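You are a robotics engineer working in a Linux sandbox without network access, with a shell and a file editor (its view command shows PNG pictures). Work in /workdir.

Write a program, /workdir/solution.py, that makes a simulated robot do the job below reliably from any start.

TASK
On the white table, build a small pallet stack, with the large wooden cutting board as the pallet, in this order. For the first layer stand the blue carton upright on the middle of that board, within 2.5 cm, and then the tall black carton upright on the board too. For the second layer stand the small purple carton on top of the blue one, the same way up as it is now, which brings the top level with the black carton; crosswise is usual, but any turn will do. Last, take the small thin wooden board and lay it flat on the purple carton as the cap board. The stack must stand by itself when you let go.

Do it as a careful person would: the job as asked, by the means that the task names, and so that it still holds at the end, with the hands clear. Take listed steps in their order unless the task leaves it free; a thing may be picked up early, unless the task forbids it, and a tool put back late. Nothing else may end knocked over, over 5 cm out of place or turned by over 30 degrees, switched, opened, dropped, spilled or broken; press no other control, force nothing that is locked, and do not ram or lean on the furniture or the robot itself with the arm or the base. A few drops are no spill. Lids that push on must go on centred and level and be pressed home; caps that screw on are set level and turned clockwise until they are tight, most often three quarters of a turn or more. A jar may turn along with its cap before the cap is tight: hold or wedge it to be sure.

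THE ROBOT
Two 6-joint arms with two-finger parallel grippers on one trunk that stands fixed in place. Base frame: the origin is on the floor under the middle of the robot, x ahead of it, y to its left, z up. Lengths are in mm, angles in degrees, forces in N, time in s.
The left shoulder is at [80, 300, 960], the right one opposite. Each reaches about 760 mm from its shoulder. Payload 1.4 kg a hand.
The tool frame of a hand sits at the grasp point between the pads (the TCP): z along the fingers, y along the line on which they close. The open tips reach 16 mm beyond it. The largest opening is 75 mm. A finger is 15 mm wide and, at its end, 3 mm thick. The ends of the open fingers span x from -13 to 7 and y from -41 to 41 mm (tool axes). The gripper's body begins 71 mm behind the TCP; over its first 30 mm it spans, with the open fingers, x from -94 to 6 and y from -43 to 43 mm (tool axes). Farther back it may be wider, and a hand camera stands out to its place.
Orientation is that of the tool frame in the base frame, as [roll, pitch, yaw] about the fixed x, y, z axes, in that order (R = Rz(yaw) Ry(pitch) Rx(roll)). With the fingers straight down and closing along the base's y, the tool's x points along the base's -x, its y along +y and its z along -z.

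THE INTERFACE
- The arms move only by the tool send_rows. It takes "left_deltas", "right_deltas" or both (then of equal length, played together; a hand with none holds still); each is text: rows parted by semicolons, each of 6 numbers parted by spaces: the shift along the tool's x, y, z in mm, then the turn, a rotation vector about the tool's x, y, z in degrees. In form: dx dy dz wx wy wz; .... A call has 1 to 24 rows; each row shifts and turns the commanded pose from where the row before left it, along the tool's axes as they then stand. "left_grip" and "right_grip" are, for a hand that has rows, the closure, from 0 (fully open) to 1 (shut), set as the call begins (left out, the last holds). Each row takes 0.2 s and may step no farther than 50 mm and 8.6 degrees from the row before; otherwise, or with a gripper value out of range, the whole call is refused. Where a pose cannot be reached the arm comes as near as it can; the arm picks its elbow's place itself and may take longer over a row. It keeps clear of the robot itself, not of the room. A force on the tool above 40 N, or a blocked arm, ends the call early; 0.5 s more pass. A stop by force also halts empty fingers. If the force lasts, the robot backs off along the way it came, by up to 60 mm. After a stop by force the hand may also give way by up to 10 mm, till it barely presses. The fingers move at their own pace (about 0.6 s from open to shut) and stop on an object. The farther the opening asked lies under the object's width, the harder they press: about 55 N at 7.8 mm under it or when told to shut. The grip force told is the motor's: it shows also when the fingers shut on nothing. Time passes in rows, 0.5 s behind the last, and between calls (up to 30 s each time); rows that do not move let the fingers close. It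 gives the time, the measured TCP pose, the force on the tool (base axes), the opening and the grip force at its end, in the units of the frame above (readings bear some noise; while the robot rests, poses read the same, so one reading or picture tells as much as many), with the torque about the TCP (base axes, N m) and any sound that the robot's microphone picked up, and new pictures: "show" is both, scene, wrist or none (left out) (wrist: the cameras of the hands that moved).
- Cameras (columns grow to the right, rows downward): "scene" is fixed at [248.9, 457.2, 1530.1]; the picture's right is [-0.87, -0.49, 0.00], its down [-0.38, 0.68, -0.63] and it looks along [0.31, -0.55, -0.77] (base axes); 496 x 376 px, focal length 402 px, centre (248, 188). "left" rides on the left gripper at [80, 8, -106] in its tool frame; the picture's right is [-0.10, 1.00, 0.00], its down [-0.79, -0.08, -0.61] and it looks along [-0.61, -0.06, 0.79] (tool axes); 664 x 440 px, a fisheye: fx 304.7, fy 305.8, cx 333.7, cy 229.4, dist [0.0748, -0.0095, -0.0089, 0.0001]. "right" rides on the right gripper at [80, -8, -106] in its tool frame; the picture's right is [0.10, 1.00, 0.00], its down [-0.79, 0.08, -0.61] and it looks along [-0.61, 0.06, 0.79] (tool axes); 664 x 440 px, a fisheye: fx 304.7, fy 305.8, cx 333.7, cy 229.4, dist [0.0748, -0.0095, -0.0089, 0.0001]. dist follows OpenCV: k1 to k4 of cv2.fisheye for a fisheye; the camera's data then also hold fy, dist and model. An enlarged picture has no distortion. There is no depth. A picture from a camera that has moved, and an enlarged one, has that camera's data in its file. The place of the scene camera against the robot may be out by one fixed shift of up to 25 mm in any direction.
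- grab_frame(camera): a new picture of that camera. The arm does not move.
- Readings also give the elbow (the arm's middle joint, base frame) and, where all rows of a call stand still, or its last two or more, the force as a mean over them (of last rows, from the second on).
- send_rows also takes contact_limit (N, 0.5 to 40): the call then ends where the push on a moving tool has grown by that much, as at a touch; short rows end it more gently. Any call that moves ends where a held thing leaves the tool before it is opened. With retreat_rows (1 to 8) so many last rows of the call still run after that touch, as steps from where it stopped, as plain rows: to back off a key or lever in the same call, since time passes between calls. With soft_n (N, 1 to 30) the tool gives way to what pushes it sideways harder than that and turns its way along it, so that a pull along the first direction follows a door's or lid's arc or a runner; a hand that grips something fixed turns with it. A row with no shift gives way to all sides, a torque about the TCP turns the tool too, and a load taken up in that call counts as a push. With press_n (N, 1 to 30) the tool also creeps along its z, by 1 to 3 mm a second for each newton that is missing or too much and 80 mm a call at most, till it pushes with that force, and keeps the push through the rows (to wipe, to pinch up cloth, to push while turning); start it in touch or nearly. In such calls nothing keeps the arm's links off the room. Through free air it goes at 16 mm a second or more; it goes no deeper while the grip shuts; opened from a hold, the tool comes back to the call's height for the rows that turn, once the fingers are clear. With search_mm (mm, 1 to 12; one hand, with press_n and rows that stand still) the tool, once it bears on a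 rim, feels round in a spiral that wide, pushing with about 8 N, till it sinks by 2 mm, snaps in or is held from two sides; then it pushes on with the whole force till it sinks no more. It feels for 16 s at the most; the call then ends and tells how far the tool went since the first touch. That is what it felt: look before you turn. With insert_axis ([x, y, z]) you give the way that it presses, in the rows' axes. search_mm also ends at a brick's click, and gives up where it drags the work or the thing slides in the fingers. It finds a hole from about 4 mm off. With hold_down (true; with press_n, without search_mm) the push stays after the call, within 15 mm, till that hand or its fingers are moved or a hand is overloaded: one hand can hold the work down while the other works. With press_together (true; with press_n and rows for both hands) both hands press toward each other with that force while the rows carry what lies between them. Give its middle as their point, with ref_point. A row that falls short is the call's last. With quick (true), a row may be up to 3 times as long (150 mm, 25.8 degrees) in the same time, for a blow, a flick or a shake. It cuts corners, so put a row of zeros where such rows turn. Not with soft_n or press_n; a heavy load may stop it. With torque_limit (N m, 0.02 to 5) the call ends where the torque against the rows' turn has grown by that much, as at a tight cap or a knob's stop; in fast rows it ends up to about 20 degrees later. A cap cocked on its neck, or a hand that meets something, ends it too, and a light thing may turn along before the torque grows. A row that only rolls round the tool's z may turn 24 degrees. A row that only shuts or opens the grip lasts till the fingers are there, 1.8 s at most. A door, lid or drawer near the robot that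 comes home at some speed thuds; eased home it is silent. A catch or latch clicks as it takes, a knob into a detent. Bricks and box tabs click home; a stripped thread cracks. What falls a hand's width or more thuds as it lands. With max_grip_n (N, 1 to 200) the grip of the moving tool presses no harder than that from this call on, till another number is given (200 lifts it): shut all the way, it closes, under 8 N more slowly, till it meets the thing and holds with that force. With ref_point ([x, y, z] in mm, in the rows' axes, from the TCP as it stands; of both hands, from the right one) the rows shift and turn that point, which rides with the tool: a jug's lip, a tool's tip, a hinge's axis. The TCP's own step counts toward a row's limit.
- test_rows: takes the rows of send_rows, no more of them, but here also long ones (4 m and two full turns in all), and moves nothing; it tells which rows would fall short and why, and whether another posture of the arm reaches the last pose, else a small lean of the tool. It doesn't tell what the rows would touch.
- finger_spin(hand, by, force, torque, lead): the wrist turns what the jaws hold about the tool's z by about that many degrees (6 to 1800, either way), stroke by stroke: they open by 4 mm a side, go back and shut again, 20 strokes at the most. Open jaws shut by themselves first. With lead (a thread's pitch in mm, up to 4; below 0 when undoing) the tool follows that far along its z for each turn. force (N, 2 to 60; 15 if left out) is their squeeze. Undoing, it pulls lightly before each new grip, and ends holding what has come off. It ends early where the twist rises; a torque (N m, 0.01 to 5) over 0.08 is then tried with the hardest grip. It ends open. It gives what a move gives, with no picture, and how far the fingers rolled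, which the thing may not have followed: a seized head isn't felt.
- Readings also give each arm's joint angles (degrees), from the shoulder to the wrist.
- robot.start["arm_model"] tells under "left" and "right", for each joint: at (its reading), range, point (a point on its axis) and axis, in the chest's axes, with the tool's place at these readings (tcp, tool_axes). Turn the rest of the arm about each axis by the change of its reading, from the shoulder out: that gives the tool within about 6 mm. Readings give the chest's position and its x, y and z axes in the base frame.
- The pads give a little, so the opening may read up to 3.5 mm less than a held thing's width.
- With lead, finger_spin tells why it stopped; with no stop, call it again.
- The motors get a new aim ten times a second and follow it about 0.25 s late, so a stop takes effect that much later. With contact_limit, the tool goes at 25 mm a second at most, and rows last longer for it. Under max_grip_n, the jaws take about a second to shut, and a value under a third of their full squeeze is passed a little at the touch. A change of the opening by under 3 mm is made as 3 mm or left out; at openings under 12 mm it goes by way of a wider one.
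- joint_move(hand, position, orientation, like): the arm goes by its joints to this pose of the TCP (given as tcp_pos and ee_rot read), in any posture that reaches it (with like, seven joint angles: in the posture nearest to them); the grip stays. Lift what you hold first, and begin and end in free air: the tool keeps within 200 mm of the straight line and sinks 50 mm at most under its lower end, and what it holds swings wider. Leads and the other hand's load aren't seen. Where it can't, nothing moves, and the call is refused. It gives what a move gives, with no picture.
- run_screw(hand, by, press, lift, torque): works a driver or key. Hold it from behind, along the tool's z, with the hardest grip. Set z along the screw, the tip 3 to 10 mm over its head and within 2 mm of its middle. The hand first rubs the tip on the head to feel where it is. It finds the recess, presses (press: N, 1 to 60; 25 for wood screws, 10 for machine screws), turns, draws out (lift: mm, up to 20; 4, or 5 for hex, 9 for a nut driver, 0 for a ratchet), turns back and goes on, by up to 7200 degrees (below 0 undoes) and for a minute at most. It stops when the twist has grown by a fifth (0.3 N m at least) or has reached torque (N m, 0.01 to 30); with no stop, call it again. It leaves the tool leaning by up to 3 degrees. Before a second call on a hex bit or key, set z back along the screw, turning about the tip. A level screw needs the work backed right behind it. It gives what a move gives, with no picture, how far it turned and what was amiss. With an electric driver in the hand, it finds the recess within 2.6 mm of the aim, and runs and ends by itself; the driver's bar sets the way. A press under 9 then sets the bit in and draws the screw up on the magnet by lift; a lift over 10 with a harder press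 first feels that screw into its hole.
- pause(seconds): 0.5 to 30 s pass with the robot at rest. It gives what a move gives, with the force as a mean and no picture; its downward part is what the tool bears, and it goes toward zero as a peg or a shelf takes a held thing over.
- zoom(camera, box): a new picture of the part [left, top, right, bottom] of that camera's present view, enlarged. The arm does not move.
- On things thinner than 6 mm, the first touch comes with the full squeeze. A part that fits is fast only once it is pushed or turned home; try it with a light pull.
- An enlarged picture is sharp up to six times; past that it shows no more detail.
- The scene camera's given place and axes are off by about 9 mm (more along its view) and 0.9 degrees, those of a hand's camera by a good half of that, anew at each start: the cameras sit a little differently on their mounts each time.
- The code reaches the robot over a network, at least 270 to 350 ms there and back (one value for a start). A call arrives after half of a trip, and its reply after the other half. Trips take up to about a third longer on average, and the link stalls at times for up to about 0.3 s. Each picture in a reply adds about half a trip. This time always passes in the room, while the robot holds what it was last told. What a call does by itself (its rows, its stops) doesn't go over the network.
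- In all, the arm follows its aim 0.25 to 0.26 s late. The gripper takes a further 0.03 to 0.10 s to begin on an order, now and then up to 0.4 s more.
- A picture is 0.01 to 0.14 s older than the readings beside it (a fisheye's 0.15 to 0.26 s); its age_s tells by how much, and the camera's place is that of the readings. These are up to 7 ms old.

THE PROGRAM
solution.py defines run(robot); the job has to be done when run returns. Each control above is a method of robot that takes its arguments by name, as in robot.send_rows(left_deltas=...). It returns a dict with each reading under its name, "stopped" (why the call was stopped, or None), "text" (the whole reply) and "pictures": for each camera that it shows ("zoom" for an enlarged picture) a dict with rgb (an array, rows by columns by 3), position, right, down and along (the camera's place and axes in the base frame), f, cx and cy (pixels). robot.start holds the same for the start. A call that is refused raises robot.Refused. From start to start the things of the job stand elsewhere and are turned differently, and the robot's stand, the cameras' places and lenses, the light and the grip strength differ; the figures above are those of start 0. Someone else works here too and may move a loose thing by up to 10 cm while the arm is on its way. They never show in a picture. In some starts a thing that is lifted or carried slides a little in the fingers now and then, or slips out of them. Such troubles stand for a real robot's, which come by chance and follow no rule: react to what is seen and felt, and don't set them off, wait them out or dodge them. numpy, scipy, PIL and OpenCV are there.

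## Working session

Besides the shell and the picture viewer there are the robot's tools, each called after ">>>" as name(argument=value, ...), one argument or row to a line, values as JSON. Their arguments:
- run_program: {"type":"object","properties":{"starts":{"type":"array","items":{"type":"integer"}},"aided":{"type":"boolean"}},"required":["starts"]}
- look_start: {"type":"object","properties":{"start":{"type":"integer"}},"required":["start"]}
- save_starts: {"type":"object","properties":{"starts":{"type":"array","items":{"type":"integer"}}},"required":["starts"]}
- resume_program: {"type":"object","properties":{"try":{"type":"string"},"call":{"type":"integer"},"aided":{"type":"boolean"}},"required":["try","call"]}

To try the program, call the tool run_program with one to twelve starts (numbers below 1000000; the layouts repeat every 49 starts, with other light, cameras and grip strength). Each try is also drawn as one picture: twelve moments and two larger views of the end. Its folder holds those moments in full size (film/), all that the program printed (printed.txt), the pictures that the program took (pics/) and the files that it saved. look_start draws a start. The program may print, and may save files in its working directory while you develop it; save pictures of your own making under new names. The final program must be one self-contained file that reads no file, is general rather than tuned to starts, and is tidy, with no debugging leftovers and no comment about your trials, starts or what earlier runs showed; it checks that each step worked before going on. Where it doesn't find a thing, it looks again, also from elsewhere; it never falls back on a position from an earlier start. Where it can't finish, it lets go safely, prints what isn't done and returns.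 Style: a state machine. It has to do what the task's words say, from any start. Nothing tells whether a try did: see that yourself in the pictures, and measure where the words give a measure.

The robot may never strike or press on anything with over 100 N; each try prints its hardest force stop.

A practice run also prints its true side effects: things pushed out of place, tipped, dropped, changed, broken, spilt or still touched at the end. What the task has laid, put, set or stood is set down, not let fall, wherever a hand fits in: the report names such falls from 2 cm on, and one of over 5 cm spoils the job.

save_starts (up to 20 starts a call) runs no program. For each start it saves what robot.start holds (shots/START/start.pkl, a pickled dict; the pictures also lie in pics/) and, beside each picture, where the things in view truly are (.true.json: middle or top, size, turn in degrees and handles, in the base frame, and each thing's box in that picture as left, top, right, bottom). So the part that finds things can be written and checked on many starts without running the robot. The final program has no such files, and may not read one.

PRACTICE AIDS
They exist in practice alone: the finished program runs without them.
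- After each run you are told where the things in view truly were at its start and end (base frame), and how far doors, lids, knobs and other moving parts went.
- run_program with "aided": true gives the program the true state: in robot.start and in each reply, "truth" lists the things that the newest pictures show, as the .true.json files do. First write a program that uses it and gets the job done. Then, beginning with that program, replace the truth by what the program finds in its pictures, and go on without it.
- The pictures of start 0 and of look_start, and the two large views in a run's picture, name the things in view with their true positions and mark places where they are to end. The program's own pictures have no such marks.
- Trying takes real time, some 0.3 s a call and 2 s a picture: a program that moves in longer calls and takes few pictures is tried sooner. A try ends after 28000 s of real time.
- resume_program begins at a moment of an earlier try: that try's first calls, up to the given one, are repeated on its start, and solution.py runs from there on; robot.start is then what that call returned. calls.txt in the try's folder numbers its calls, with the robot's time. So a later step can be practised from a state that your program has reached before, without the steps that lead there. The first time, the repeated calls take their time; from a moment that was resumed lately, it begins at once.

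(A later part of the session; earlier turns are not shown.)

>>> run_program(
  starts=[50,51,52,58,59,60,61,63,65,67,68,69],
)

```text
start 50: the program ran to its end; ended at 749 s after 379 calls; force stops 0; side effects: none; picture: runs/019_start50/film.png
truly, at the start (base frame, mm): descaler box middle [608.0, 164.0, 825.0], turned 0.0 degrees; fruit board top [518.0, -50.0, 774.0], turned 151.0 degrees; clip box middle [433.0, 235.0, 862.0], turned 108.0 degrees; cream charger box middle [423.0, -334.0, 795.0], turned 119.0 degrees; sandwich board middle [620.0, -320.0, 885.0], turned 0.0 degrees; caddy tin middle [620.0, -320.0, 820.0], turned 0.0 degrees; wooden board middle [518.0, -50.0, 767.0], turned 151.0 degrees; menu wedge middle [700.0, 460.0, 665.0], turned -90.0 degrees; spare hopper middle [730.0, 620.0, 690.0], turned 0.0 degrees
truly, at the end (base frame, mm): descaler box middle [519.0, -51.0, 839.0], turned -29.0 degrees; fruit board top [518.0, -50.0, 774.0], turned 151.0 degrees; clip box middle [460.0, 45.0, 876.0], turned 61.0 degrees; cream charger box middle [517.0, -54.0, 938.0], turned -119.0 degrees; sandwich board middle [518.0, -53.0, 978.0], turned 30.0 degrees; caddy tin middle [620.0, -320.0, 820.0], turned 0.0 degrees
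truly, parts that move: bean-to-cup steam wand turns from 0 (shut) to 50 (open) degrees: -0 at the start, -0 to -0 on the way, -0 at the end
The stack is built.

start 51: the program ran to its end; ended at 789 s after 395 calls; force stops 0; side effects: none; picture: runs/019_start51/film.png
truly, at the start (base frame, mm): descaler box middle [694.0, 198.0, 825.0], turned 0.0 degrees; fruit board top [639.0, -38.0, 774.0], turned 96.0 degrees; clip box middle [452.0, 248.0, 862.0], turned -16.0 degrees; cream charger box middle [462.0, -302.0, 795.0], turned 8.0 degrees; sandwich board middle [620.0, -320.0, 885.0], turned 0.0 degrees; caddy tin middle [620.0, -320.0, 820.0], turned 0.0 degrees; wooden board middle [639.0, -38.0, 767.0], turned 96.0 degrees
truly, at the end (base frame, mm): descaler box middle [634.0, -34.0, 839.0], turned -24.0 degrees; fruit board top [639.0, -38.0, 774.0], turned 95.0 degrees; clip box middle [686.0, 62.0, 876.0], turned 5.0 degrees; cream charger box middle [635.0, -35.0, 938.0], turned 6.0 degrees; sandwich board middle [635.0, -33.0, 978.0], turned -15.0 degrees; caddy tin middle [620.0, -320.0, 820.0], turned 0.0 degrees
truly, parts that move: bean-to-cup steam wand turns from 0 (shut) to 50 (open) degrees: -0 at the start, -0 to -0 on the way, -0 at the end
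The stack is built.

start 52: the program ran to its end; ended at 948 s after 457 calls; force stops 0; side effects: none; picture: runs/019_start52/film.png
truly, at the start (base frame, mm): descaler box middle [619.0, 290.0, 825.0], turned 0.0 degrees; fruit board top [625.0, 19.0, 774.0], turned 50.0 degrees; clip box middle [499.0, 290.0, 862.0], turned 29.0 degrees; cream charger box middle [572.0, -293.0, 795.0], turned -114.0 degrees; sandwich board middle [670.0, -270.0, 885.0], turned 0.0 degrees; caddy tin middle [670.0, -270.0, 820.0], turned 0.0 degrees; wooden board middle [625.0, 19.0, 767.0], turned 50.0 degrees
truly, at the end (base frame, mm): descaler box middle [628.0, 17.0, 839.0], turned 5.0 degrees; fruit board top [625.0, 19.0, 774.0], turned 49.0 degrees; clip box middle [650.0, 131.0, 876.0], turned -39.0 degrees; cream charger box middle [626.0, 18.0, 938.0], turned -175.0 degrees; sandwich board middle [627.0, 18.0, 978.0], turned -16.0 degrees; bean-to-cup steam wand middle [358.0, -790.0, 1106.0], turned to -0.0 degrees (shut 0.0, open 50.0)
truly, parts that move: bean-to-cup steam wand turns from 0 (shut) to 50 (open) degrees: -0 at the start, -0 to -0 on the way, -0 at the end
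The stack is built.

start 58: the program ran to its end; ended at 705 s after 353 calls; force stops 0; side effects: none; picture: runs/019_start58/film.png
truly, at the start (base frame, mm): descaler box middle [684.0, 248.0, 825.0], turned 0.0 degrees; fruit board top [621.0, -76.0, 774.0], turned 0.0 degrees; clip box middle [484.0, 147.0, 862.0], turned 168.0 degrees; cream charger box middle [503.0, -266.0, 795.0], turned -149.0 degrees; sandwich board middle [620.0, -320.0, 885.0], turned 0.0 degrees; caddy tin middle [620.0, -320.0, 820.0], turned 0.0 degrees; wooden board middle [621.0, -76.0, 767.0], turned 0.0 degrees; menu wedge middle [700.0, 460.0, 665.0], turned -90.0 degrees
truly, at the end (base frame, mm): descaler box middle [621.0, -79.0, 839.0], turned 0.0 degrees; fruit board top [621.0, -76.0, 774.0], turned 0.0 degrees; clip box middle [525.0, -20.0, 876.0], turned 91.0 degrees; cream charger box middle [620.0, -78.0, 938.0], turned -136.0 degrees; sandwich board middle [621.0, -78.0, 978.0], turned 74.0 degrees; caddy tin middle [620.0, -320.0, 820.0], turned 0.0 degrees
truly, parts that move: bean-to-cup steam wand turns from 0 (shut) to 50 (open) degrees: -0 at the start, -0 to -0 on the way, -0 at the end
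The stack is built.

start 59: the program ran to its end; ended at 837 s after 414 calls; force stops 0; side effects: none; picture: runs/019_start59/film.png
truly, at the start (base frame, mm): descaler box middle [655.0, 103.0, 825.0], turned 0.0 degrees; fruit board top [483.0, 3.0, 774.0], turned -96.0 degrees; clip box middle [564.0, 228.0, 862.0], turned 151.0 degrees; cream charger box middle [509.0, -308.0, 795.0], turned -148.0 degrees; sandwich board middle [620.0, -270.0, 885.0], turned 0.0 degrees; caddy tin middle [620.0, -270.0, 820.0], turned 0.0 degrees; wooden board middle [483.0, 3.0, 767.0], turned -96.0 degrees
truly, at the end (base frame, mm): descaler box middle [481.0, 2.0, 839.0], turned -5.0 degrees; fruit board top [483.0, 3.0, 774.0], turned -96.0 degrees; clip box middle [548.0, 93.0, 876.0], turned 175.0 degrees; cream charger box middle [478.0, 3.0, 938.0], turned 174.0 degrees; sandwich board middle [479.0, 3.0, 978.0], turned -36.0 degrees; caddy tin middle [620.0, -270.0, 820.0], turned 0.0 degrees
truly, parts that move: bean-to-cup steam wand turns from 0 (shut) to 50 (open) degrees: -0 at the start, -0 to -0 on the way, -0 at the end
The stack is built.

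start 60: the program ran to its end; ended at 782 s after 372 calls; force stops 0; side effects: none; picture: runs/019_start60/film.png
truly, at the start (base frame, mm): descaler box middle [609.0, 284.0, 825.0], turned 0.0 degrees; fruit board top [581.0, 28.0, 774.0], turned 160.0 degrees; clip box middle [425.0, 236.0, 862.0], turned 60.0 degrees; cream charger box middle [419.0, -236.0, 795.0], turned -85.0 degrees; sandwich board middle [620.0, -270.0, 885.0], turned 0.0 degrees; caddy tin middle [620.0, -270.0, 820.0], turned 0.0 degrees; wooden board middle [581.0, 28.0, 767.0], turned 160.0 degrees; menu wedge middle [700.0, 510.0, 665.0], turned -90.0 degrees
truly, at the end (base frame, mm): descaler box middle [581.0, 28.0, 839.0], turned -19.0 degrees; fruit board top [581.0, 28.0, 774.0], turned 160.0 degrees; clip box middle [474.0, 9.0, 876.0], turned 69.0 degrees; cream charger box middle [583.0, 29.0, 938.0], turned -63.0 degrees; sandwich board middle [583.0, 29.0, 978.0], turned 87.0 degrees; bean-to-cup steam wand middle [308.0, -790.0, 1106.0], turned to -0.0 degrees (shut 0.0, open 50.0); caddy tin middle [620.0, -270.0, 820.0], turned 0.0 degrees
truly, parts that move: bean-to-cup steam wand turns from 0 (shut) to 50 (open) degrees: -0 at the start, -0 to -0 on the way, -0 at the end
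The stack is built.

start 61: the program ran to its end; ended at 792 s after 375 calls; force stops 0; side effects: none; picture: runs/019_start61/film.png
truly, at the start (base frame, mm): descaler box middle [630.0, 237.0, 825.0], turned 0.0 degrees; fruit board top [586.0, 20.0, 774.0], turned -179.0 degrees; clip box middle [449.0, 174.0, 862.0], turned -89.0 degrees; cream charger box middle [495.0, -267.0, 795.0], turned -128.0 degrees; sandwich board middle [620.0, -270.0, 885.0], turned 0.0 degrees; caddy tin middle [620.0, -270.0, 820.0], turned 0.0 degrees; wooden board middle [586.0, 20.0, 767.0], turned -179.0 degrees
truly, at the end (base frame, mm): descaler box middle [585.0, 21.0, 839.0], turned 1.0 degrees; fruit board top [586.0, 20.0, 774.0], turned -179.0 degrees; clip box middle [487.0, 72.0, 876.0], turned -91.0 degrees; cream charger box middle [587.0, 23.0, 938.0], turned -120.0 degrees; sandwich board middle [585.0, 24.0, 978.0], turned 91.0 degrees; caddy tin middle [620.0, -270.0, 820.0], turned 0.0 degrees
truly, parts that move: bean-to-cup steam wand turns from 0 (shut) to 50 (open) degrees: -0 at the start, -0 to -0 on the way, -0 at the end
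The stack is built.

start 63: the program ran to its end; ended at 834 s after 418 calls; force stops 0; side effects: none; picture: runs/019_start63/film.png
truly, at the start (base frame, mm): descaler box middle [590.0, 179.0, 825.0], turned 0.0 degrees; fruit board top [509.0, -67.0, 774.0], turned 79.0 degrees; clip box middle [377.0, 196.0, 862.0], turned 7.0 degrees; cream charger box middle [452.0, -314.0, 795.0], turned 127.0 degrees; sandwich board middle [570.0, -320.0, 885.0], turned 0.0 degrees; caddy tin middle [570.0, -320.0, 820.0], turned 0.0 degrees; wooden board middle [509.0, -67.0, 767.0], turned 79.0 degrees; menu wedge middle [650.0, 460.0, 665.0], turned -90.0 degrees
truly, at the end (base frame, mm): descaler box middle [508.0, -67.0, 839.0], turned -11.0 degrees; fruit board top [509.0, -67.0, 774.0], turned 79.0 degrees; clip box middle [474.0, 41.0, 876.0], turned -10.0 degrees; cream charger box middle [503.0, -67.0, 938.0], turned -145.0 degrees; sandwich board middle [503.0, -66.0, 978.0], turned 6.0 degrees; caddy tin middle [570.0, -320.0, 820.0], turned 0.0 degrees; bean-to-cup steam wand middle [258.0, -840.0, 1106.0], turned to -0.0 degrees (shut 0.0, open 50.0)
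truly, parts that move: bean-to-cup steam wand turns from 0 (shut) to 50 (open) degrees: -0 at the start, -0 to -0 on the way, -0 at the end
The stack is built.

start 65: the program ran to its end; ended at 745 s after 379 calls; force stops 0; side effects: none; picture: runs/019_start65/film.png
truly, at the start (base frame, mm): descaler box middle [696.0, 193.0, 825.0], turned 0.0 degrees; fruit board top [595.0, -59.0, 774.0], turned 86.0 degrees; clip box middle [451.0, 157.0, 862.0], turned -162.0 degrees; cream charger box middle [434.0, -274.0, 795.0], turned 159.0 degrees; sandwich board middle [570.0, -320.0, 885.0], turned 0.0 degrees; caddy tin middle [570.0, -320.0, 820.0], turned 0.0 degrees; wooden board middle [595.0, -59.0, 767.0], turned 86.0 degrees; menu wedge middle [650.0, 460.0, 665.0], turned -90.0 degrees
truly, at the end (base frame, mm): descaler box middle [593.0, -60.0, 839.0], turned -4.0 degrees; fruit board top [595.0, -59.0, 774.0], turned 86.0 degrees; clip box middle [551.0, 41.0, 876.0], turned 176.0 degrees; cream charger box middle [595.0, -61.0, 938.0], turned 177.0 degrees; sandwich board middle [596.0, -63.0, 978.0], turned 11.0 degrees; caddy tin middle [570.0, -320.0, 820.0], turned 0.0 degrees; bean-to-cup steam wand middle [258.0, -840.0, 1106.0], turned to -0.0 degrees (shut 0.0, open 50.0)
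truly, parts that move: bean-to-cup steam wand turns from 0 (shut) to 50 (open) degrees: -0 at the start, -0 to -0 on the way, -0 at the end
The stack is built.

start 67: the program ran to its end; ended at 711 s after 362 calls; force stops 0; side effects: none; picture: runs/019_start67/film.png
truly, at the start (base frame, mm): descaler box middle [724.0, 158.0, 825.0], turned 0.0 degrees; fruit board top [577.0, -49.0, 774.0], turned 85.0 degrees; clip box middle [427.0, 209.0, 862.0], turned 2.0 degrees; cream charger box middle [495.0, -343.0, 795.0], turned -176.0 degrees; sandwich board middle [620.0, -320.0, 885.0], turned 0.0 degrees; caddy tin middle [620.0, -320.0, 820.0], turned 0.0 degrees; wooden board middle [577.0, -49.0, 767.0], turned 85.0 degrees; menu wedge middle [700.0, 460.0, 665.0], turned -90.0 degrees; spare hopper middle [730.0, 620.0, 690.0], turned 0.0 degrees
truly, at the end (base frame, mm): descaler box middle [574.0, -50.0, 839.0], turned -6.0 degrees; fruit board top [577.0, -49.0, 774.0], turned 85.0 degrees; clip box middle [637.0, 38.0, 876.0], turned -7.0 degrees; cream charger box middle [573.0, -48.0, 938.0], turned 174.0 degrees; sandwich board middle [567.0, -56.0, 978.0], turned -6.0 degrees; caddy tin middle [620.0, -320.0, 820.0], turned 0.0 degrees
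truly, parts that move: bean-to-cup steam wand turns from 0 (shut) to 50 (open) degrees: -0 at the start, -0 to -0 on the way, -0 at the end
The stack is built.

start 68: the program ran to its end; ended at 819 s after 401 calls; force stops 0; side effects: none; picture: runs/019_start68/film.png
truly, at the start (base frame, mm): descaler box middle [484.0, 172.0, 825.0], turned 0.0 degrees; fruit board top [596.0, 9.0, 774.0], turned 3.0 degrees; clip box middle [508.0, 288.0, 862.0], turned -69.0 degrees; cream charger box middle [445.0, -257.0, 795.0], turned -39.0 degrees; sandwich board middle [620.0, -270.0, 885.0], turned 0.0 degrees; caddy tin middle [620.0, -270.0, 820.0], turned 0.0 degrees; wooden board middle [596.0, 9.0, 767.0], turned 3.0 degrees
truly, at the end (base frame, mm): descaler box middle [596.0, 6.0, 839.0], turned 2.0 degrees; fruit board top [596.0, 9.0, 774.0], turned 3.0 degrees; clip box middle [498.0, 58.0, 876.0], turned -86.0 degrees; cream charger box middle [594.0, 5.0, 938.0], turned 63.0 degrees; sandwich board middle [596.0, 3.0, 978.0], turned 82.0 degrees; caddy tin middle [620.0, -270.0, 820.0], turned 0.0 degrees
truly, parts that move: bean-to-cup steam wand turns from 0 (shut) to 50 (open) degrees: -0 at the start, -0 to -0 on the way, -0 at the end
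The stack is built.

start 69: the program ran to its end; ended at 688 s after 366 calls; force stops 0; side effects: none; picture: runs/019_start69/film.png
truly, at the start (base frame, mm): descaler box middle [741.0, 241.0, 825.0], turned 0.0 degrees; fruit board top [676.0, -22.0, 774.0], turned 176.0 degrees; clip box middle [468.0, 174.0, 862.0], turned 42.0 degrees; cream charger box middle [506.0, -308.0, 795.0], turned -19.0 degrees; sandwich board middle [670.0, -320.0, 885.0], turned 0.0 degrees; caddy tin middle [670.0, -320.0, 820.0], turned 0.0 degrees; wooden board middle [676.0, -22.0, 767.0], turned 176.0 degrees
truly, at the end (base frame, mm): descaler box middle [674.0, -24.0, 839.0], turned -4.0 degrees; fruit board top [676.0, -22.0, 774.0], turned 176.0 degrees; clip box middle [585.0, 36.0, 876.0], turned 88.0 degrees; cream charger box middle [674.0, -25.0, 938.0], turned 57.0 degrees; sandwich board middle [675.0, -26.0, 978.0], turned 86.0 degrees; caddy tin middle [670.0, -320.0, 820.0], turned 0.0 degrees
truly, parts that move: bean-to-cup steam wand turns from 0 (shut) to 50 (open) degrees: -0 at the start, -0 to -0 on the way, -0 at the end
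The stack is built.
```

View /workdir/runs/019_start67/film.png

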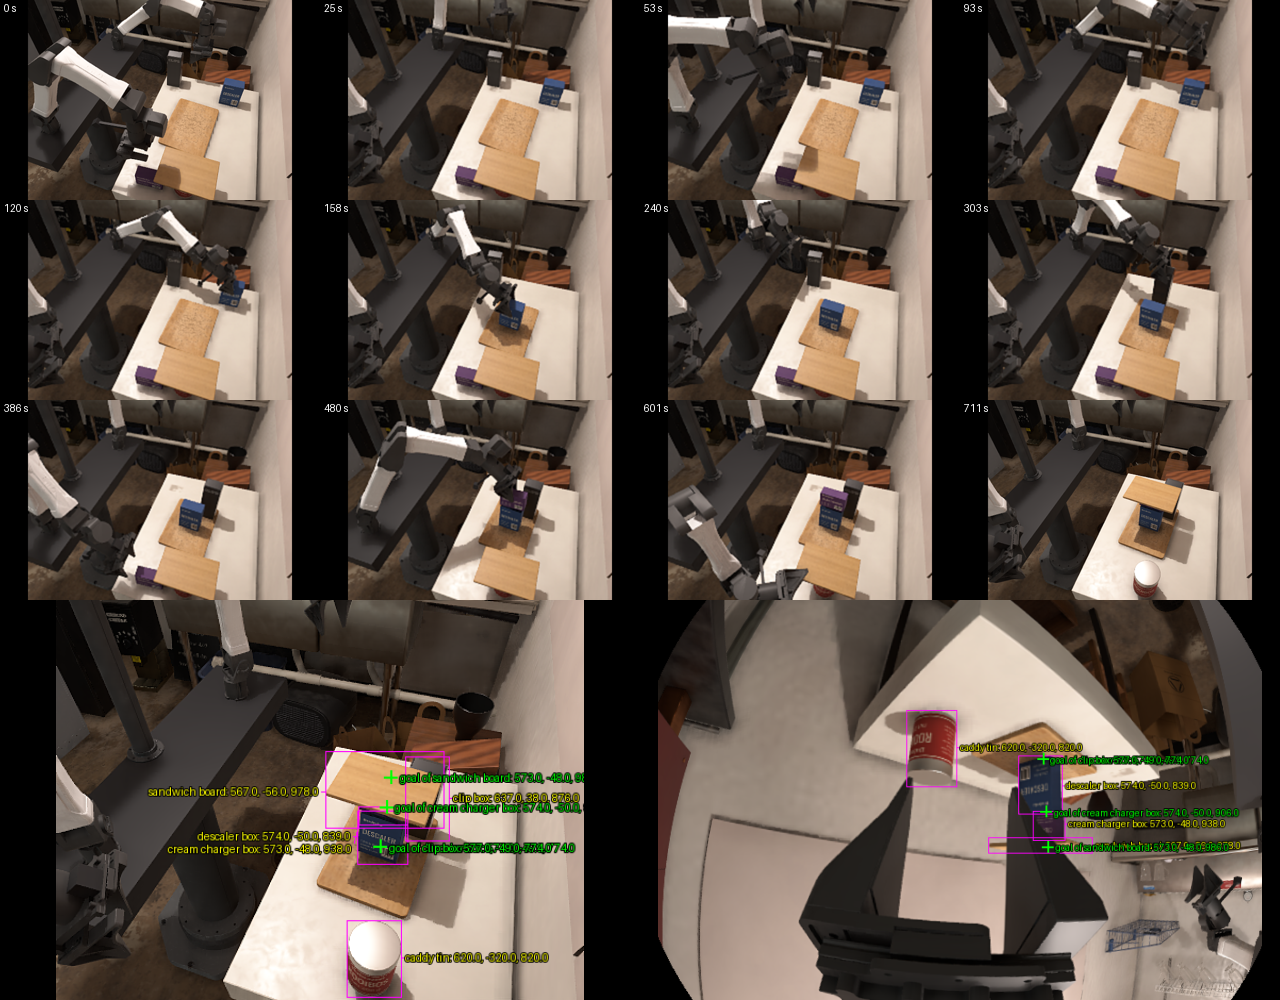

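```bash
cd /workdir; cp solution.py solution_019.bak; cat runs/019_start*/printed.txt; ls runs/019_start67/film
```

```text
The stack is built.
The stack is built.
The stack is built.
The stack is built.
The stack is built.
The stack is built.
The stack is built.
The stack is built.
The stack is built.
The stack is built.
The stack is built.
The stack is built.
00_0s.png
01_25s.png
02_53s.png
03_93s.png
04_120s.png
05_158s.png
06_240s.png
07_303s.png
08_386s.png
09_480s.png
10_601s.png
11_711s.png
```

>>> run_program(
  starts=[102,103,104,106,113,115,120,121,122,123,124,125],
)

```text
start 102: the program ran to its end; ended at 816 s after 364 calls; force stops 0; side effects: none; picture: runs/020_start102/film.png
truly, at the start (base frame, mm): descaler box middle [720.0, 200.0, 825.0], turned 0.0 degrees; fruit board top [626.0, -92.0, 774.0], turned -159.0 degrees; clip box middle [506.0, 129.0, 862.0], turned 43.0 degrees; cream charger box middle [463.0, -384.0, 795.0], turned -96.0 degrees; sandwich board middle [620.0, -370.0, 885.0], turned 0.0 degrees; caddy tin middle [620.0, -370.0, 820.0], turned 0.0 degrees; wooden board middle [626.0, -92.0, 767.0], turned -159.0 degrees; menu wedge middle [700.0, 410.0, 665.0], turned -90.0 degrees
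truly, at the end (base frame, mm): descaler box middle [625.0, -93.0, 839.0], turned -40.0 degrees; fruit board top [626.0, -92.0, 774.0], turned -159.0 degrees; clip box middle [514.0, -77.0, 876.0], turned -69.0 degrees; cream charger box middle [626.0, -92.0, 938.0], turned -129.0 degrees; sandwich board middle [624.0, -90.0, 978.0], turned 91.0 degrees; caddy tin middle [620.0, -370.0, 820.0], turned 0.0 degrees
truly, parts that move: bean-to-cup steam wand turns from 0 (shut) to 50 (open) degrees: -0 at the start, -0 to -0 on the way, -0 at the end
The stack is built.

start 103: the program ran to its end; ended at 1033 s after 532 calls; force stops 1, the hardest at 40 N; side effects: none; picture: runs/020_start103/film.png
truly, at the start (base frame, mm): descaler box middle [768.0, 166.0, 825.0], turned 0.0 degrees; fruit board top [725.0, -140.0, 774.0], turned 107.0 degrees; clip box middle [498.0, 104.0, 862.0], turned 7.0 degrees; cream charger box middle [463.0, -409.0, 795.0], turned -64.0 degrees; sandwich board middle [670.0, -370.0, 885.0], turned 0.0 degrees; caddy tin middle [670.0, -370.0, 820.0], turned 0.0 degrees; wooden board middle [725.0, -140.0, 767.0], turned 107.0 degrees
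truly, at the end (base frame, mm): descaler box middle [724.0, -143.0, 839.0], turned 16.0 degrees; fruit board top [725.0, -140.0, 774.0], turned 107.0 degrees; clip box middle [645.0, -61.0, 876.0], turned 17.0 degrees; cream charger box middle [723.0, -138.0, 938.0], turned 19.0 degrees; sandwich board middle [724.0, -135.0, 978.0], turned 28.0 degrees; bean-to-cup steam wand middle [358.0, -890.0, 1106.0], turned to -0.0 degrees (shut 0.0, open 50.0); caddy tin middle [670.0, -370.0, 820.0], turned 0.0 degrees
truly, parts that move: bean-to-cup steam wand turns from 0 (shut) to 50 (open) degrees: -0 at the start, -0 to -0 on the way, -0 at the end
Interrupted: stopped in row 5 (right hand): the force on the tool passed its limit at 40 N (the readings are from after the stop); the commanded pose is now the measured one
The stack is built.

start 104: the program ran to its end; ended at 799 s after 405 calls; force stops 0; side effects: none; picture: runs/020_start104/film.png
truly, at the start (base frame, mm): descaler box middle [564.0, 77.0, 825.0], turned 0.0 degrees; fruit board top [501.0, -117.0, 774.0], turned 0.0 degrees; clip box middle [451.0, 250.0, 862.0], turned 96.0 degrees; cream charger box middle [465.0, -340.0, 795.0], turned -85.0 degrees; sandwich board middle [570.0, -320.0, 885.0], turned 0.0 degrees; caddy tin middle [570.0, -320.0, 820.0], turned 0.0 degrees; wooden board middle [501.0, -117.0, 767.0], turned 0.0 degrees
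truly, at the end (base frame, mm): descaler box middle [499.0, -115.0, 839.0], turned -46.0 degrees; fruit board top [501.0, -117.0, 774.0], turned 0.0 degrees; clip box middle [403.0, -60.0, 876.0], turned 88.0 degrees; cream charger box middle [497.0, -115.0, 938.0], turned -151.0 degrees; sandwich board middle [496.0, -111.0, 978.0], turned 91.0 degrees; caddy tin middle [570.0, -320.0, 820.0], turned 0.0 degrees; bean-to-cup steam wand middle [258.0, -840.0, 1106.0], turned to -0.0 degrees (shut 0.0, open 50.0)
truly, parts that move: bean-to-cup steam wand turns from 0 (shut) to 50 (open) degrees: -0 at the start, -0 to -0 on the way, -0 at the end
The stack is built.

start 106: the program ran to its end; ended at 950 s after 475 calls; force stops 0; side effects: none; picture: runs/020_start106/film.png
truly, at the start (base frame, mm): descaler box middle [536.0, 148.0, 825.0], turned 0.0 degrees; clip box middle [424.0, 194.0, 862.0], turned -14.0 degrees; cream charger box middle [531.0, -315.0, 795.0], turned -105.0 degrees; sandwich board middle [620.0, -370.0, 885.0], turned 0.0 degrees; caddy tin middle [620.0, -370.0, 820.0], turned 0.0 degrees; wooden board middle [584.0, -75.0, 767.0], turned 178.0 degrees; menu wedge middle [700.0, 410.0, 665.0], turned -90.0 degrees
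truly, at the end (base frame, mm): descaler box middle [583.0, -78.0, 839.0], turned -1.0 degrees; fruit board top [584.0, -75.0, 774.0], turned 178.0 degrees; clip box middle [486.0, -21.0, 876.0], turned -92.0 degrees; cream charger box middle [583.0, -77.0, 938.0], turned -120.0 degrees; sandwich board middle [584.0, -76.0, 978.0], turned 90.0 degrees; caddy tin middle [620.0, -370.0, 820.0], turned 0.0 degrees
truly, parts that move: bean-to-cup steam wand turns from 0 (shut) to 50 (open) degrees: -0 at the start, -0 to -0 on the way, -0 at the end
The stack is built.

start 113: the program ran to its end; ended at 930 s after 470 calls; force stops 0; side effects: none; picture: runs/020_start113/film.png
truly, at the start (base frame, mm): descaler box middle [661.0, 193.0, 825.0], turned 0.0 degrees; fruit board top [618.0, -6.0, 774.0], turned -7.0 degrees; clip box middle [522.0, 187.0, 862.0], turned 75.0 degrees; cream charger box middle [473.0, -286.0, 795.0], turned -137.0 degrees; sandwich board middle [620.0, -320.0, 885.0], turned 0.0 degrees; caddy tin middle [620.0, -320.0, 820.0], turned 0.0 degrees; wooden board middle [618.0, -6.0, 767.0], turned -7.0 degrees; menu wedge middle [700.0, 460.0, 665.0], turned -90.0 degrees
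truly, at the end (base frame, mm): descaler box middle [617.0, -6.0, 839.0], turned -7.0 degrees; fruit board top [618.0, -6.0, 774.0], turned -7.0 degrees; clip box middle [527.0, 57.0, 876.0], turned 84.0 degrees; cream charger box middle [615.0, -7.0, 938.0], turned -125.0 degrees; sandwich board middle [617.0, -9.0, 978.0], turned 54.0 degrees; caddy tin middle [620.0, -320.0, 820.0], turned 0.0 degrees
truly, parts that move: bean-to-cup steam wand turns from 0 (shut) to 50 (open) degrees: -0 at the start, -0 to -0 on the way, -0 at the end
The stack is built.

start 115: the program ran to its end; ended at 880 s after 456 calls; force stops 0; side effects: none; picture: runs/020_start115/film.png
truly, at the start (base frame, mm): descaler box middle [529.0, 128.0, 825.0], turned 0.0 degrees; fruit board top [476.0, -43.0, 774.0], turned -5.0 degrees; clip box middle [418.0, 176.0, 862.0], turned 36.0 degrees; cream charger box middle [427.0, -403.0, 795.0], turned -138.0 degrees; sandwich board middle [570.0, -370.0, 885.0], turned 0.0 degrees; caddy tin middle [570.0, -370.0, 820.0], turned 0.0 degrees; wooden board middle [476.0, -43.0, 767.0], turned -5.0 degrees; menu wedge middle [650.0, 410.0, 665.0], turned -90.0 degrees; spare hopper middle [680.0, 570.0, 690.0], turned 0.0 degrees
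truly, at the end (base frame, mm): descaler box middle [475.0, -44.0, 839.0], turned -6.0 degrees; fruit board top [476.0, -43.0, 774.0], turned -5.0 degrees; clip box middle [382.0, 18.0, 876.0], turned -95.0 degrees; cream charger box middle [475.0, -44.0, 938.0], turned -95.0 degrees; sandwich board middle [473.0, -44.0, 978.0], turned 64.0 degrees; caddy tin middle [570.0, -370.0, 820.0], turned 0.0 degrees; bean-to-cup steam wand middle [258.0, -890.0, 1106.0], turned to -0.0 degrees (shut 0.0, open 50.0)
truly, parts that move: bean-to-cup steam wand turns from 0 (shut) to 50 (open) degrees: -0 at the start, -0 to -0 on the way, -0 at the end
The stack is built.

start 120: the program ran to its end; ended at 843 s after 426 calls; force stops 0; side effects: none; picture: runs/020_start120/film.png
truly, at the start (base frame, mm): descaler box middle [544.0, 291.0, 825.0], turned 0.0 degrees; fruit board top [573.0, -64.0, 774.0], turned 3.0 degrees; clip box middle [420.0, 242.0, 862.0], turned 45.0 degrees; cream charger box middle [406.0, -250.0, 795.0], turned 58.0 degrees; sandwich board middle [620.0, -270.0, 885.0], turned 0.0 degrees; caddy tin middle [620.0, -270.0, 820.0], turned 0.0 degrees; wooden board middle [573.0, -64.0, 767.0], turned 3.0 degrees; menu wedge middle [700.0, 510.0, 665.0], turned -90.0 degrees
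truly, at the end (base frame, mm): descaler box middle [570.0, -66.0, 839.0], turned 3.0 degrees; fruit board top [573.0, -64.0, 774.0], turned 3.0 degrees; clip box middle [471.0, -20.0, 876.0], turned -87.0 degrees; cream charger box middle [564.0, -68.0, 938.0], turned 35.0 degrees; sandwich board middle [566.0, -68.0, 978.0], turned 85.0 degrees; caddy tin middle [620.0, -270.0, 820.0], turned 0.0 degrees
truly, parts that move: bean-to-cup steam wand turns from 0 (shut) to 50 (open) degrees: -0 at the start, -0 to -0 on the way, -0 at the end
The stack is built.

start 121: the program ran to its end; ended at 827 s after 409 calls; force stops 0; side effects: none; picture: runs/020_start121/film.png
truly, at the start (base frame, mm): descaler box middle [733.0, 50.0, 825.0], turned 0.0 degrees; fruit board top [492.0, -38.0, 774.0], turned -6.0 degrees; clip box middle [542.0, 150.0, 862.0], turned -40.0 degrees; cream charger box middle [477.0, -341.0, 795.0], turned 61.0 degrees; sandwich board middle [620.0, -370.0, 885.0], turned 0.0 degrees; caddy tin middle [620.0, -370.0, 820.0], turned 0.0 degrees; wooden board middle [492.0, -38.0, 767.0], turned -6.0 degrees; menu wedge middle [700.0, 410.0, 665.0], turned -90.0 degrees
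truly, at the end (base frame, mm): descaler box middle [490.0, -39.0, 839.0], turned -6.0 degrees; fruit board top [492.0, -38.0, 774.0], turned -6.0 degrees; clip box middle [403.0, 23.0, 876.0], turned -95.0 degrees; cream charger box middle [489.0, -42.0, 938.0], turned 99.0 degrees; sandwich board middle [491.0, -44.0, 978.0], turned 58.0 degrees; caddy tin middle [620.0, -370.0, 820.0], turned 0.0 degrees; bean-to-cup steam wand middle [308.0, -890.0, 1106.0], turned to -0.0 degrees (shut 0.0, open 50.0)
truly, parts that move: bean-to-cup steam wand turns from 0 (shut) to 50 (open) degrees: -0 at the start, -0 to -0 on the way, -0 at the end
Interrupted: stopped in row 4 (left hand): the held thing left the tool; the commanded pose is now the measured one
The stack is built.

start 122: the program ran to its end; ended at 752 s after 362 calls; force stops 0; side effects: none; picture: runs/020_start122/film.png
truly, at the start (base frame, mm): descaler box middle [597.0, 96.0, 825.0], turned 0.0 degrees; fruit board top [609.0, -121.0, 774.0], turned -168.0 degrees; clip box middle [517.0, 199.0, 862.0], turned 108.0 degrees; cream charger box middle [457.0, -432.0, 795.0], turned -86.0 degrees; sandwich board middle [620.0, -370.0, 885.0], turned 0.0 degrees; caddy tin middle [620.0, -370.0, 820.0], turned 0.0 degrees; wooden board middle [609.0, -121.0, 767.0], turned -168.0 degrees; menu wedge middle [700.0, 410.0, 665.0], turned -90.0 degrees
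truly, at the end (base frame, mm): descaler box middle [610.0, -123.0, 839.0], turned -33.0 degrees; fruit board top [609.0, -121.0, 774.0], turned -167.0 degrees; clip box middle [502.0, -91.0, 876.0], turned 102.0 degrees; cream charger box middle [612.0, -121.0, 938.0], turned 58.0 degrees; sandwich board middle [611.0, -119.0, 978.0], turned 87.0 degrees; caddy tin middle [620.0, -370.0, 820.0], turned 0.0 degrees
truly, parts that move: bean-to-cup steam wand turns from 0 (shut) to 50 (open) degrees: -0 at the start, -0 to -0 on the way, -0 at the end
The stack is built.

start 123: the program ran to its end; ended at 916 s after 464 calls; force stops 0; side effects: none; picture: runs/020_start123/film.png
truly, at the start (base frame, mm): descaler box middle [668.0, 163.0, 825.0], turned 0.0 degrees; fruit board top [629.0, -103.0, 774.0], turned 38.0 degrees; clip box middle [516.0, 195.0, 862.0], turned 44.0 degrees; cream charger box middle [444.0, -335.0, 795.0], turned -88.0 degrees; sandwich board middle [620.0, -370.0, 885.0], turned 0.0 degrees; caddy tin middle [620.0, -370.0, 820.0], turned 0.0 degrees; wooden board middle [629.0, -103.0, 767.0], turned 38.0 degrees; menu wedge middle [700.0, 410.0, 665.0], turned -90.0 degrees
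truly, at the end (base frame, mm): descaler box middle [629.0, -102.0, 839.0], turned -51.0 degrees; fruit board top [629.0, -103.0, 774.0], turned 38.0 degrees; clip box middle [673.0, -1.0, 876.0], turned -54.0 degrees; cream charger box middle [628.0, -101.0, 939.0], turned -6.0 degrees; sandwich board middle [628.0, -100.0, 979.0], turned -45.0 degrees; caddy tin middle [620.0, -370.0, 820.0], turned 0.0 degrees
truly, parts that move: bean-to-cup steam wand turns from 0 (shut) to 50 (open) degrees: -0 at the start, -0 to -0 on the way, -0 at the end
The stack is built.

start 124: the program ran to its end; ended at 787 s after 366 calls; force stops 0; side effects: none; picture: runs/020_start124/film.png
truly, at the start (base frame, mm): descaler box middle [716.0, 111.0, 825.0], turned 0.0 degrees; fruit board top [600.0, -97.0, 774.0], turned -176.0 degrees; clip box middle [483.0, 130.0, 862.0], turned 89.0 degrees; cream charger box middle [478.0, -258.0, 795.0], turned 8.0 degrees; sandwich board middle [620.0, -270.0, 885.0], turned 0.0 degrees; caddy tin middle [620.0, -270.0, 820.0], turned 0.0 degrees; wooden board middle [600.0, -97.0, 767.0], turned -176.0 degrees
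truly, at the end (base frame, mm): descaler box middle [601.0, -96.0, 839.0], turned -40.0 degrees; fruit board top [600.0, -97.0, 774.0], turned -176.0 degrees; clip box middle [500.0, -56.0, 876.0], turned 93.0 degrees; cream charger box middle [599.0, -95.0, 938.0], turned 21.0 degrees; sandwich board middle [599.0, -96.0, 978.0], turned 81.0 degrees; caddy tin middle [620.0, -270.0, 820.0], turned 0.0 degrees
truly, parts that move: bean-to-cup steam wand turns from 0 (shut) to 50 (open) degrees: -0 at the start, -0 to -0 on the way, -0 at the end
Interrupted: stopped in row 7 (left hand): the arm was blocked; the commanded pose is now the measured one
The stack is built.

start 125: the program ran to its end; ended at 857 s after 395 calls; force stops 0; side effects: none; picture: runs/020_start125/film.png
truly, at the start (base frame, mm): descaler box middle [581.0, 238.0, 825.0], turned 0.0 degrees; fruit board top [517.0, -42.0, 774.0], turned -103.0 degrees; clip box middle [479.0, 206.0, 862.0], turned -124.0 degrees; cream charger box middle [559.0, -312.0, 795.0], turned -10.0 degrees; sandwich board middle [670.0, -320.0, 885.0], turned 0.0 degrees; caddy tin middle [670.0, -320.0, 820.0], turned 0.0 degrees; wooden board middle [517.0, -42.0, 767.0], turned -103.0 degrees
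truly, at the end (base frame, mm): descaler box middle [516.0, -41.0, 839.0], turned -14.0 degrees; fruit board top [517.0, -42.0, 774.0], turned -103.0 degrees; clip box middle [488.0, 70.0, 876.0], turned 167.0 degrees; cream charger box middle [517.0, -39.0, 938.0], turned -12.0 degrees; sandwich board middle [517.0, -37.0, 978.0], turned 9.0 degrees; bean-to-cup steam wand middle [358.0, -840.0, 1106.0], turned to -0.0 degrees (shut 0.0, open 50.0)
truly, parts that move: bean-to-cup steam wand turns from 0 (shut) to 50 (open) degrees: -0 at the start, -0 to -0 on the way, -0 at the end
The stack is built.
```

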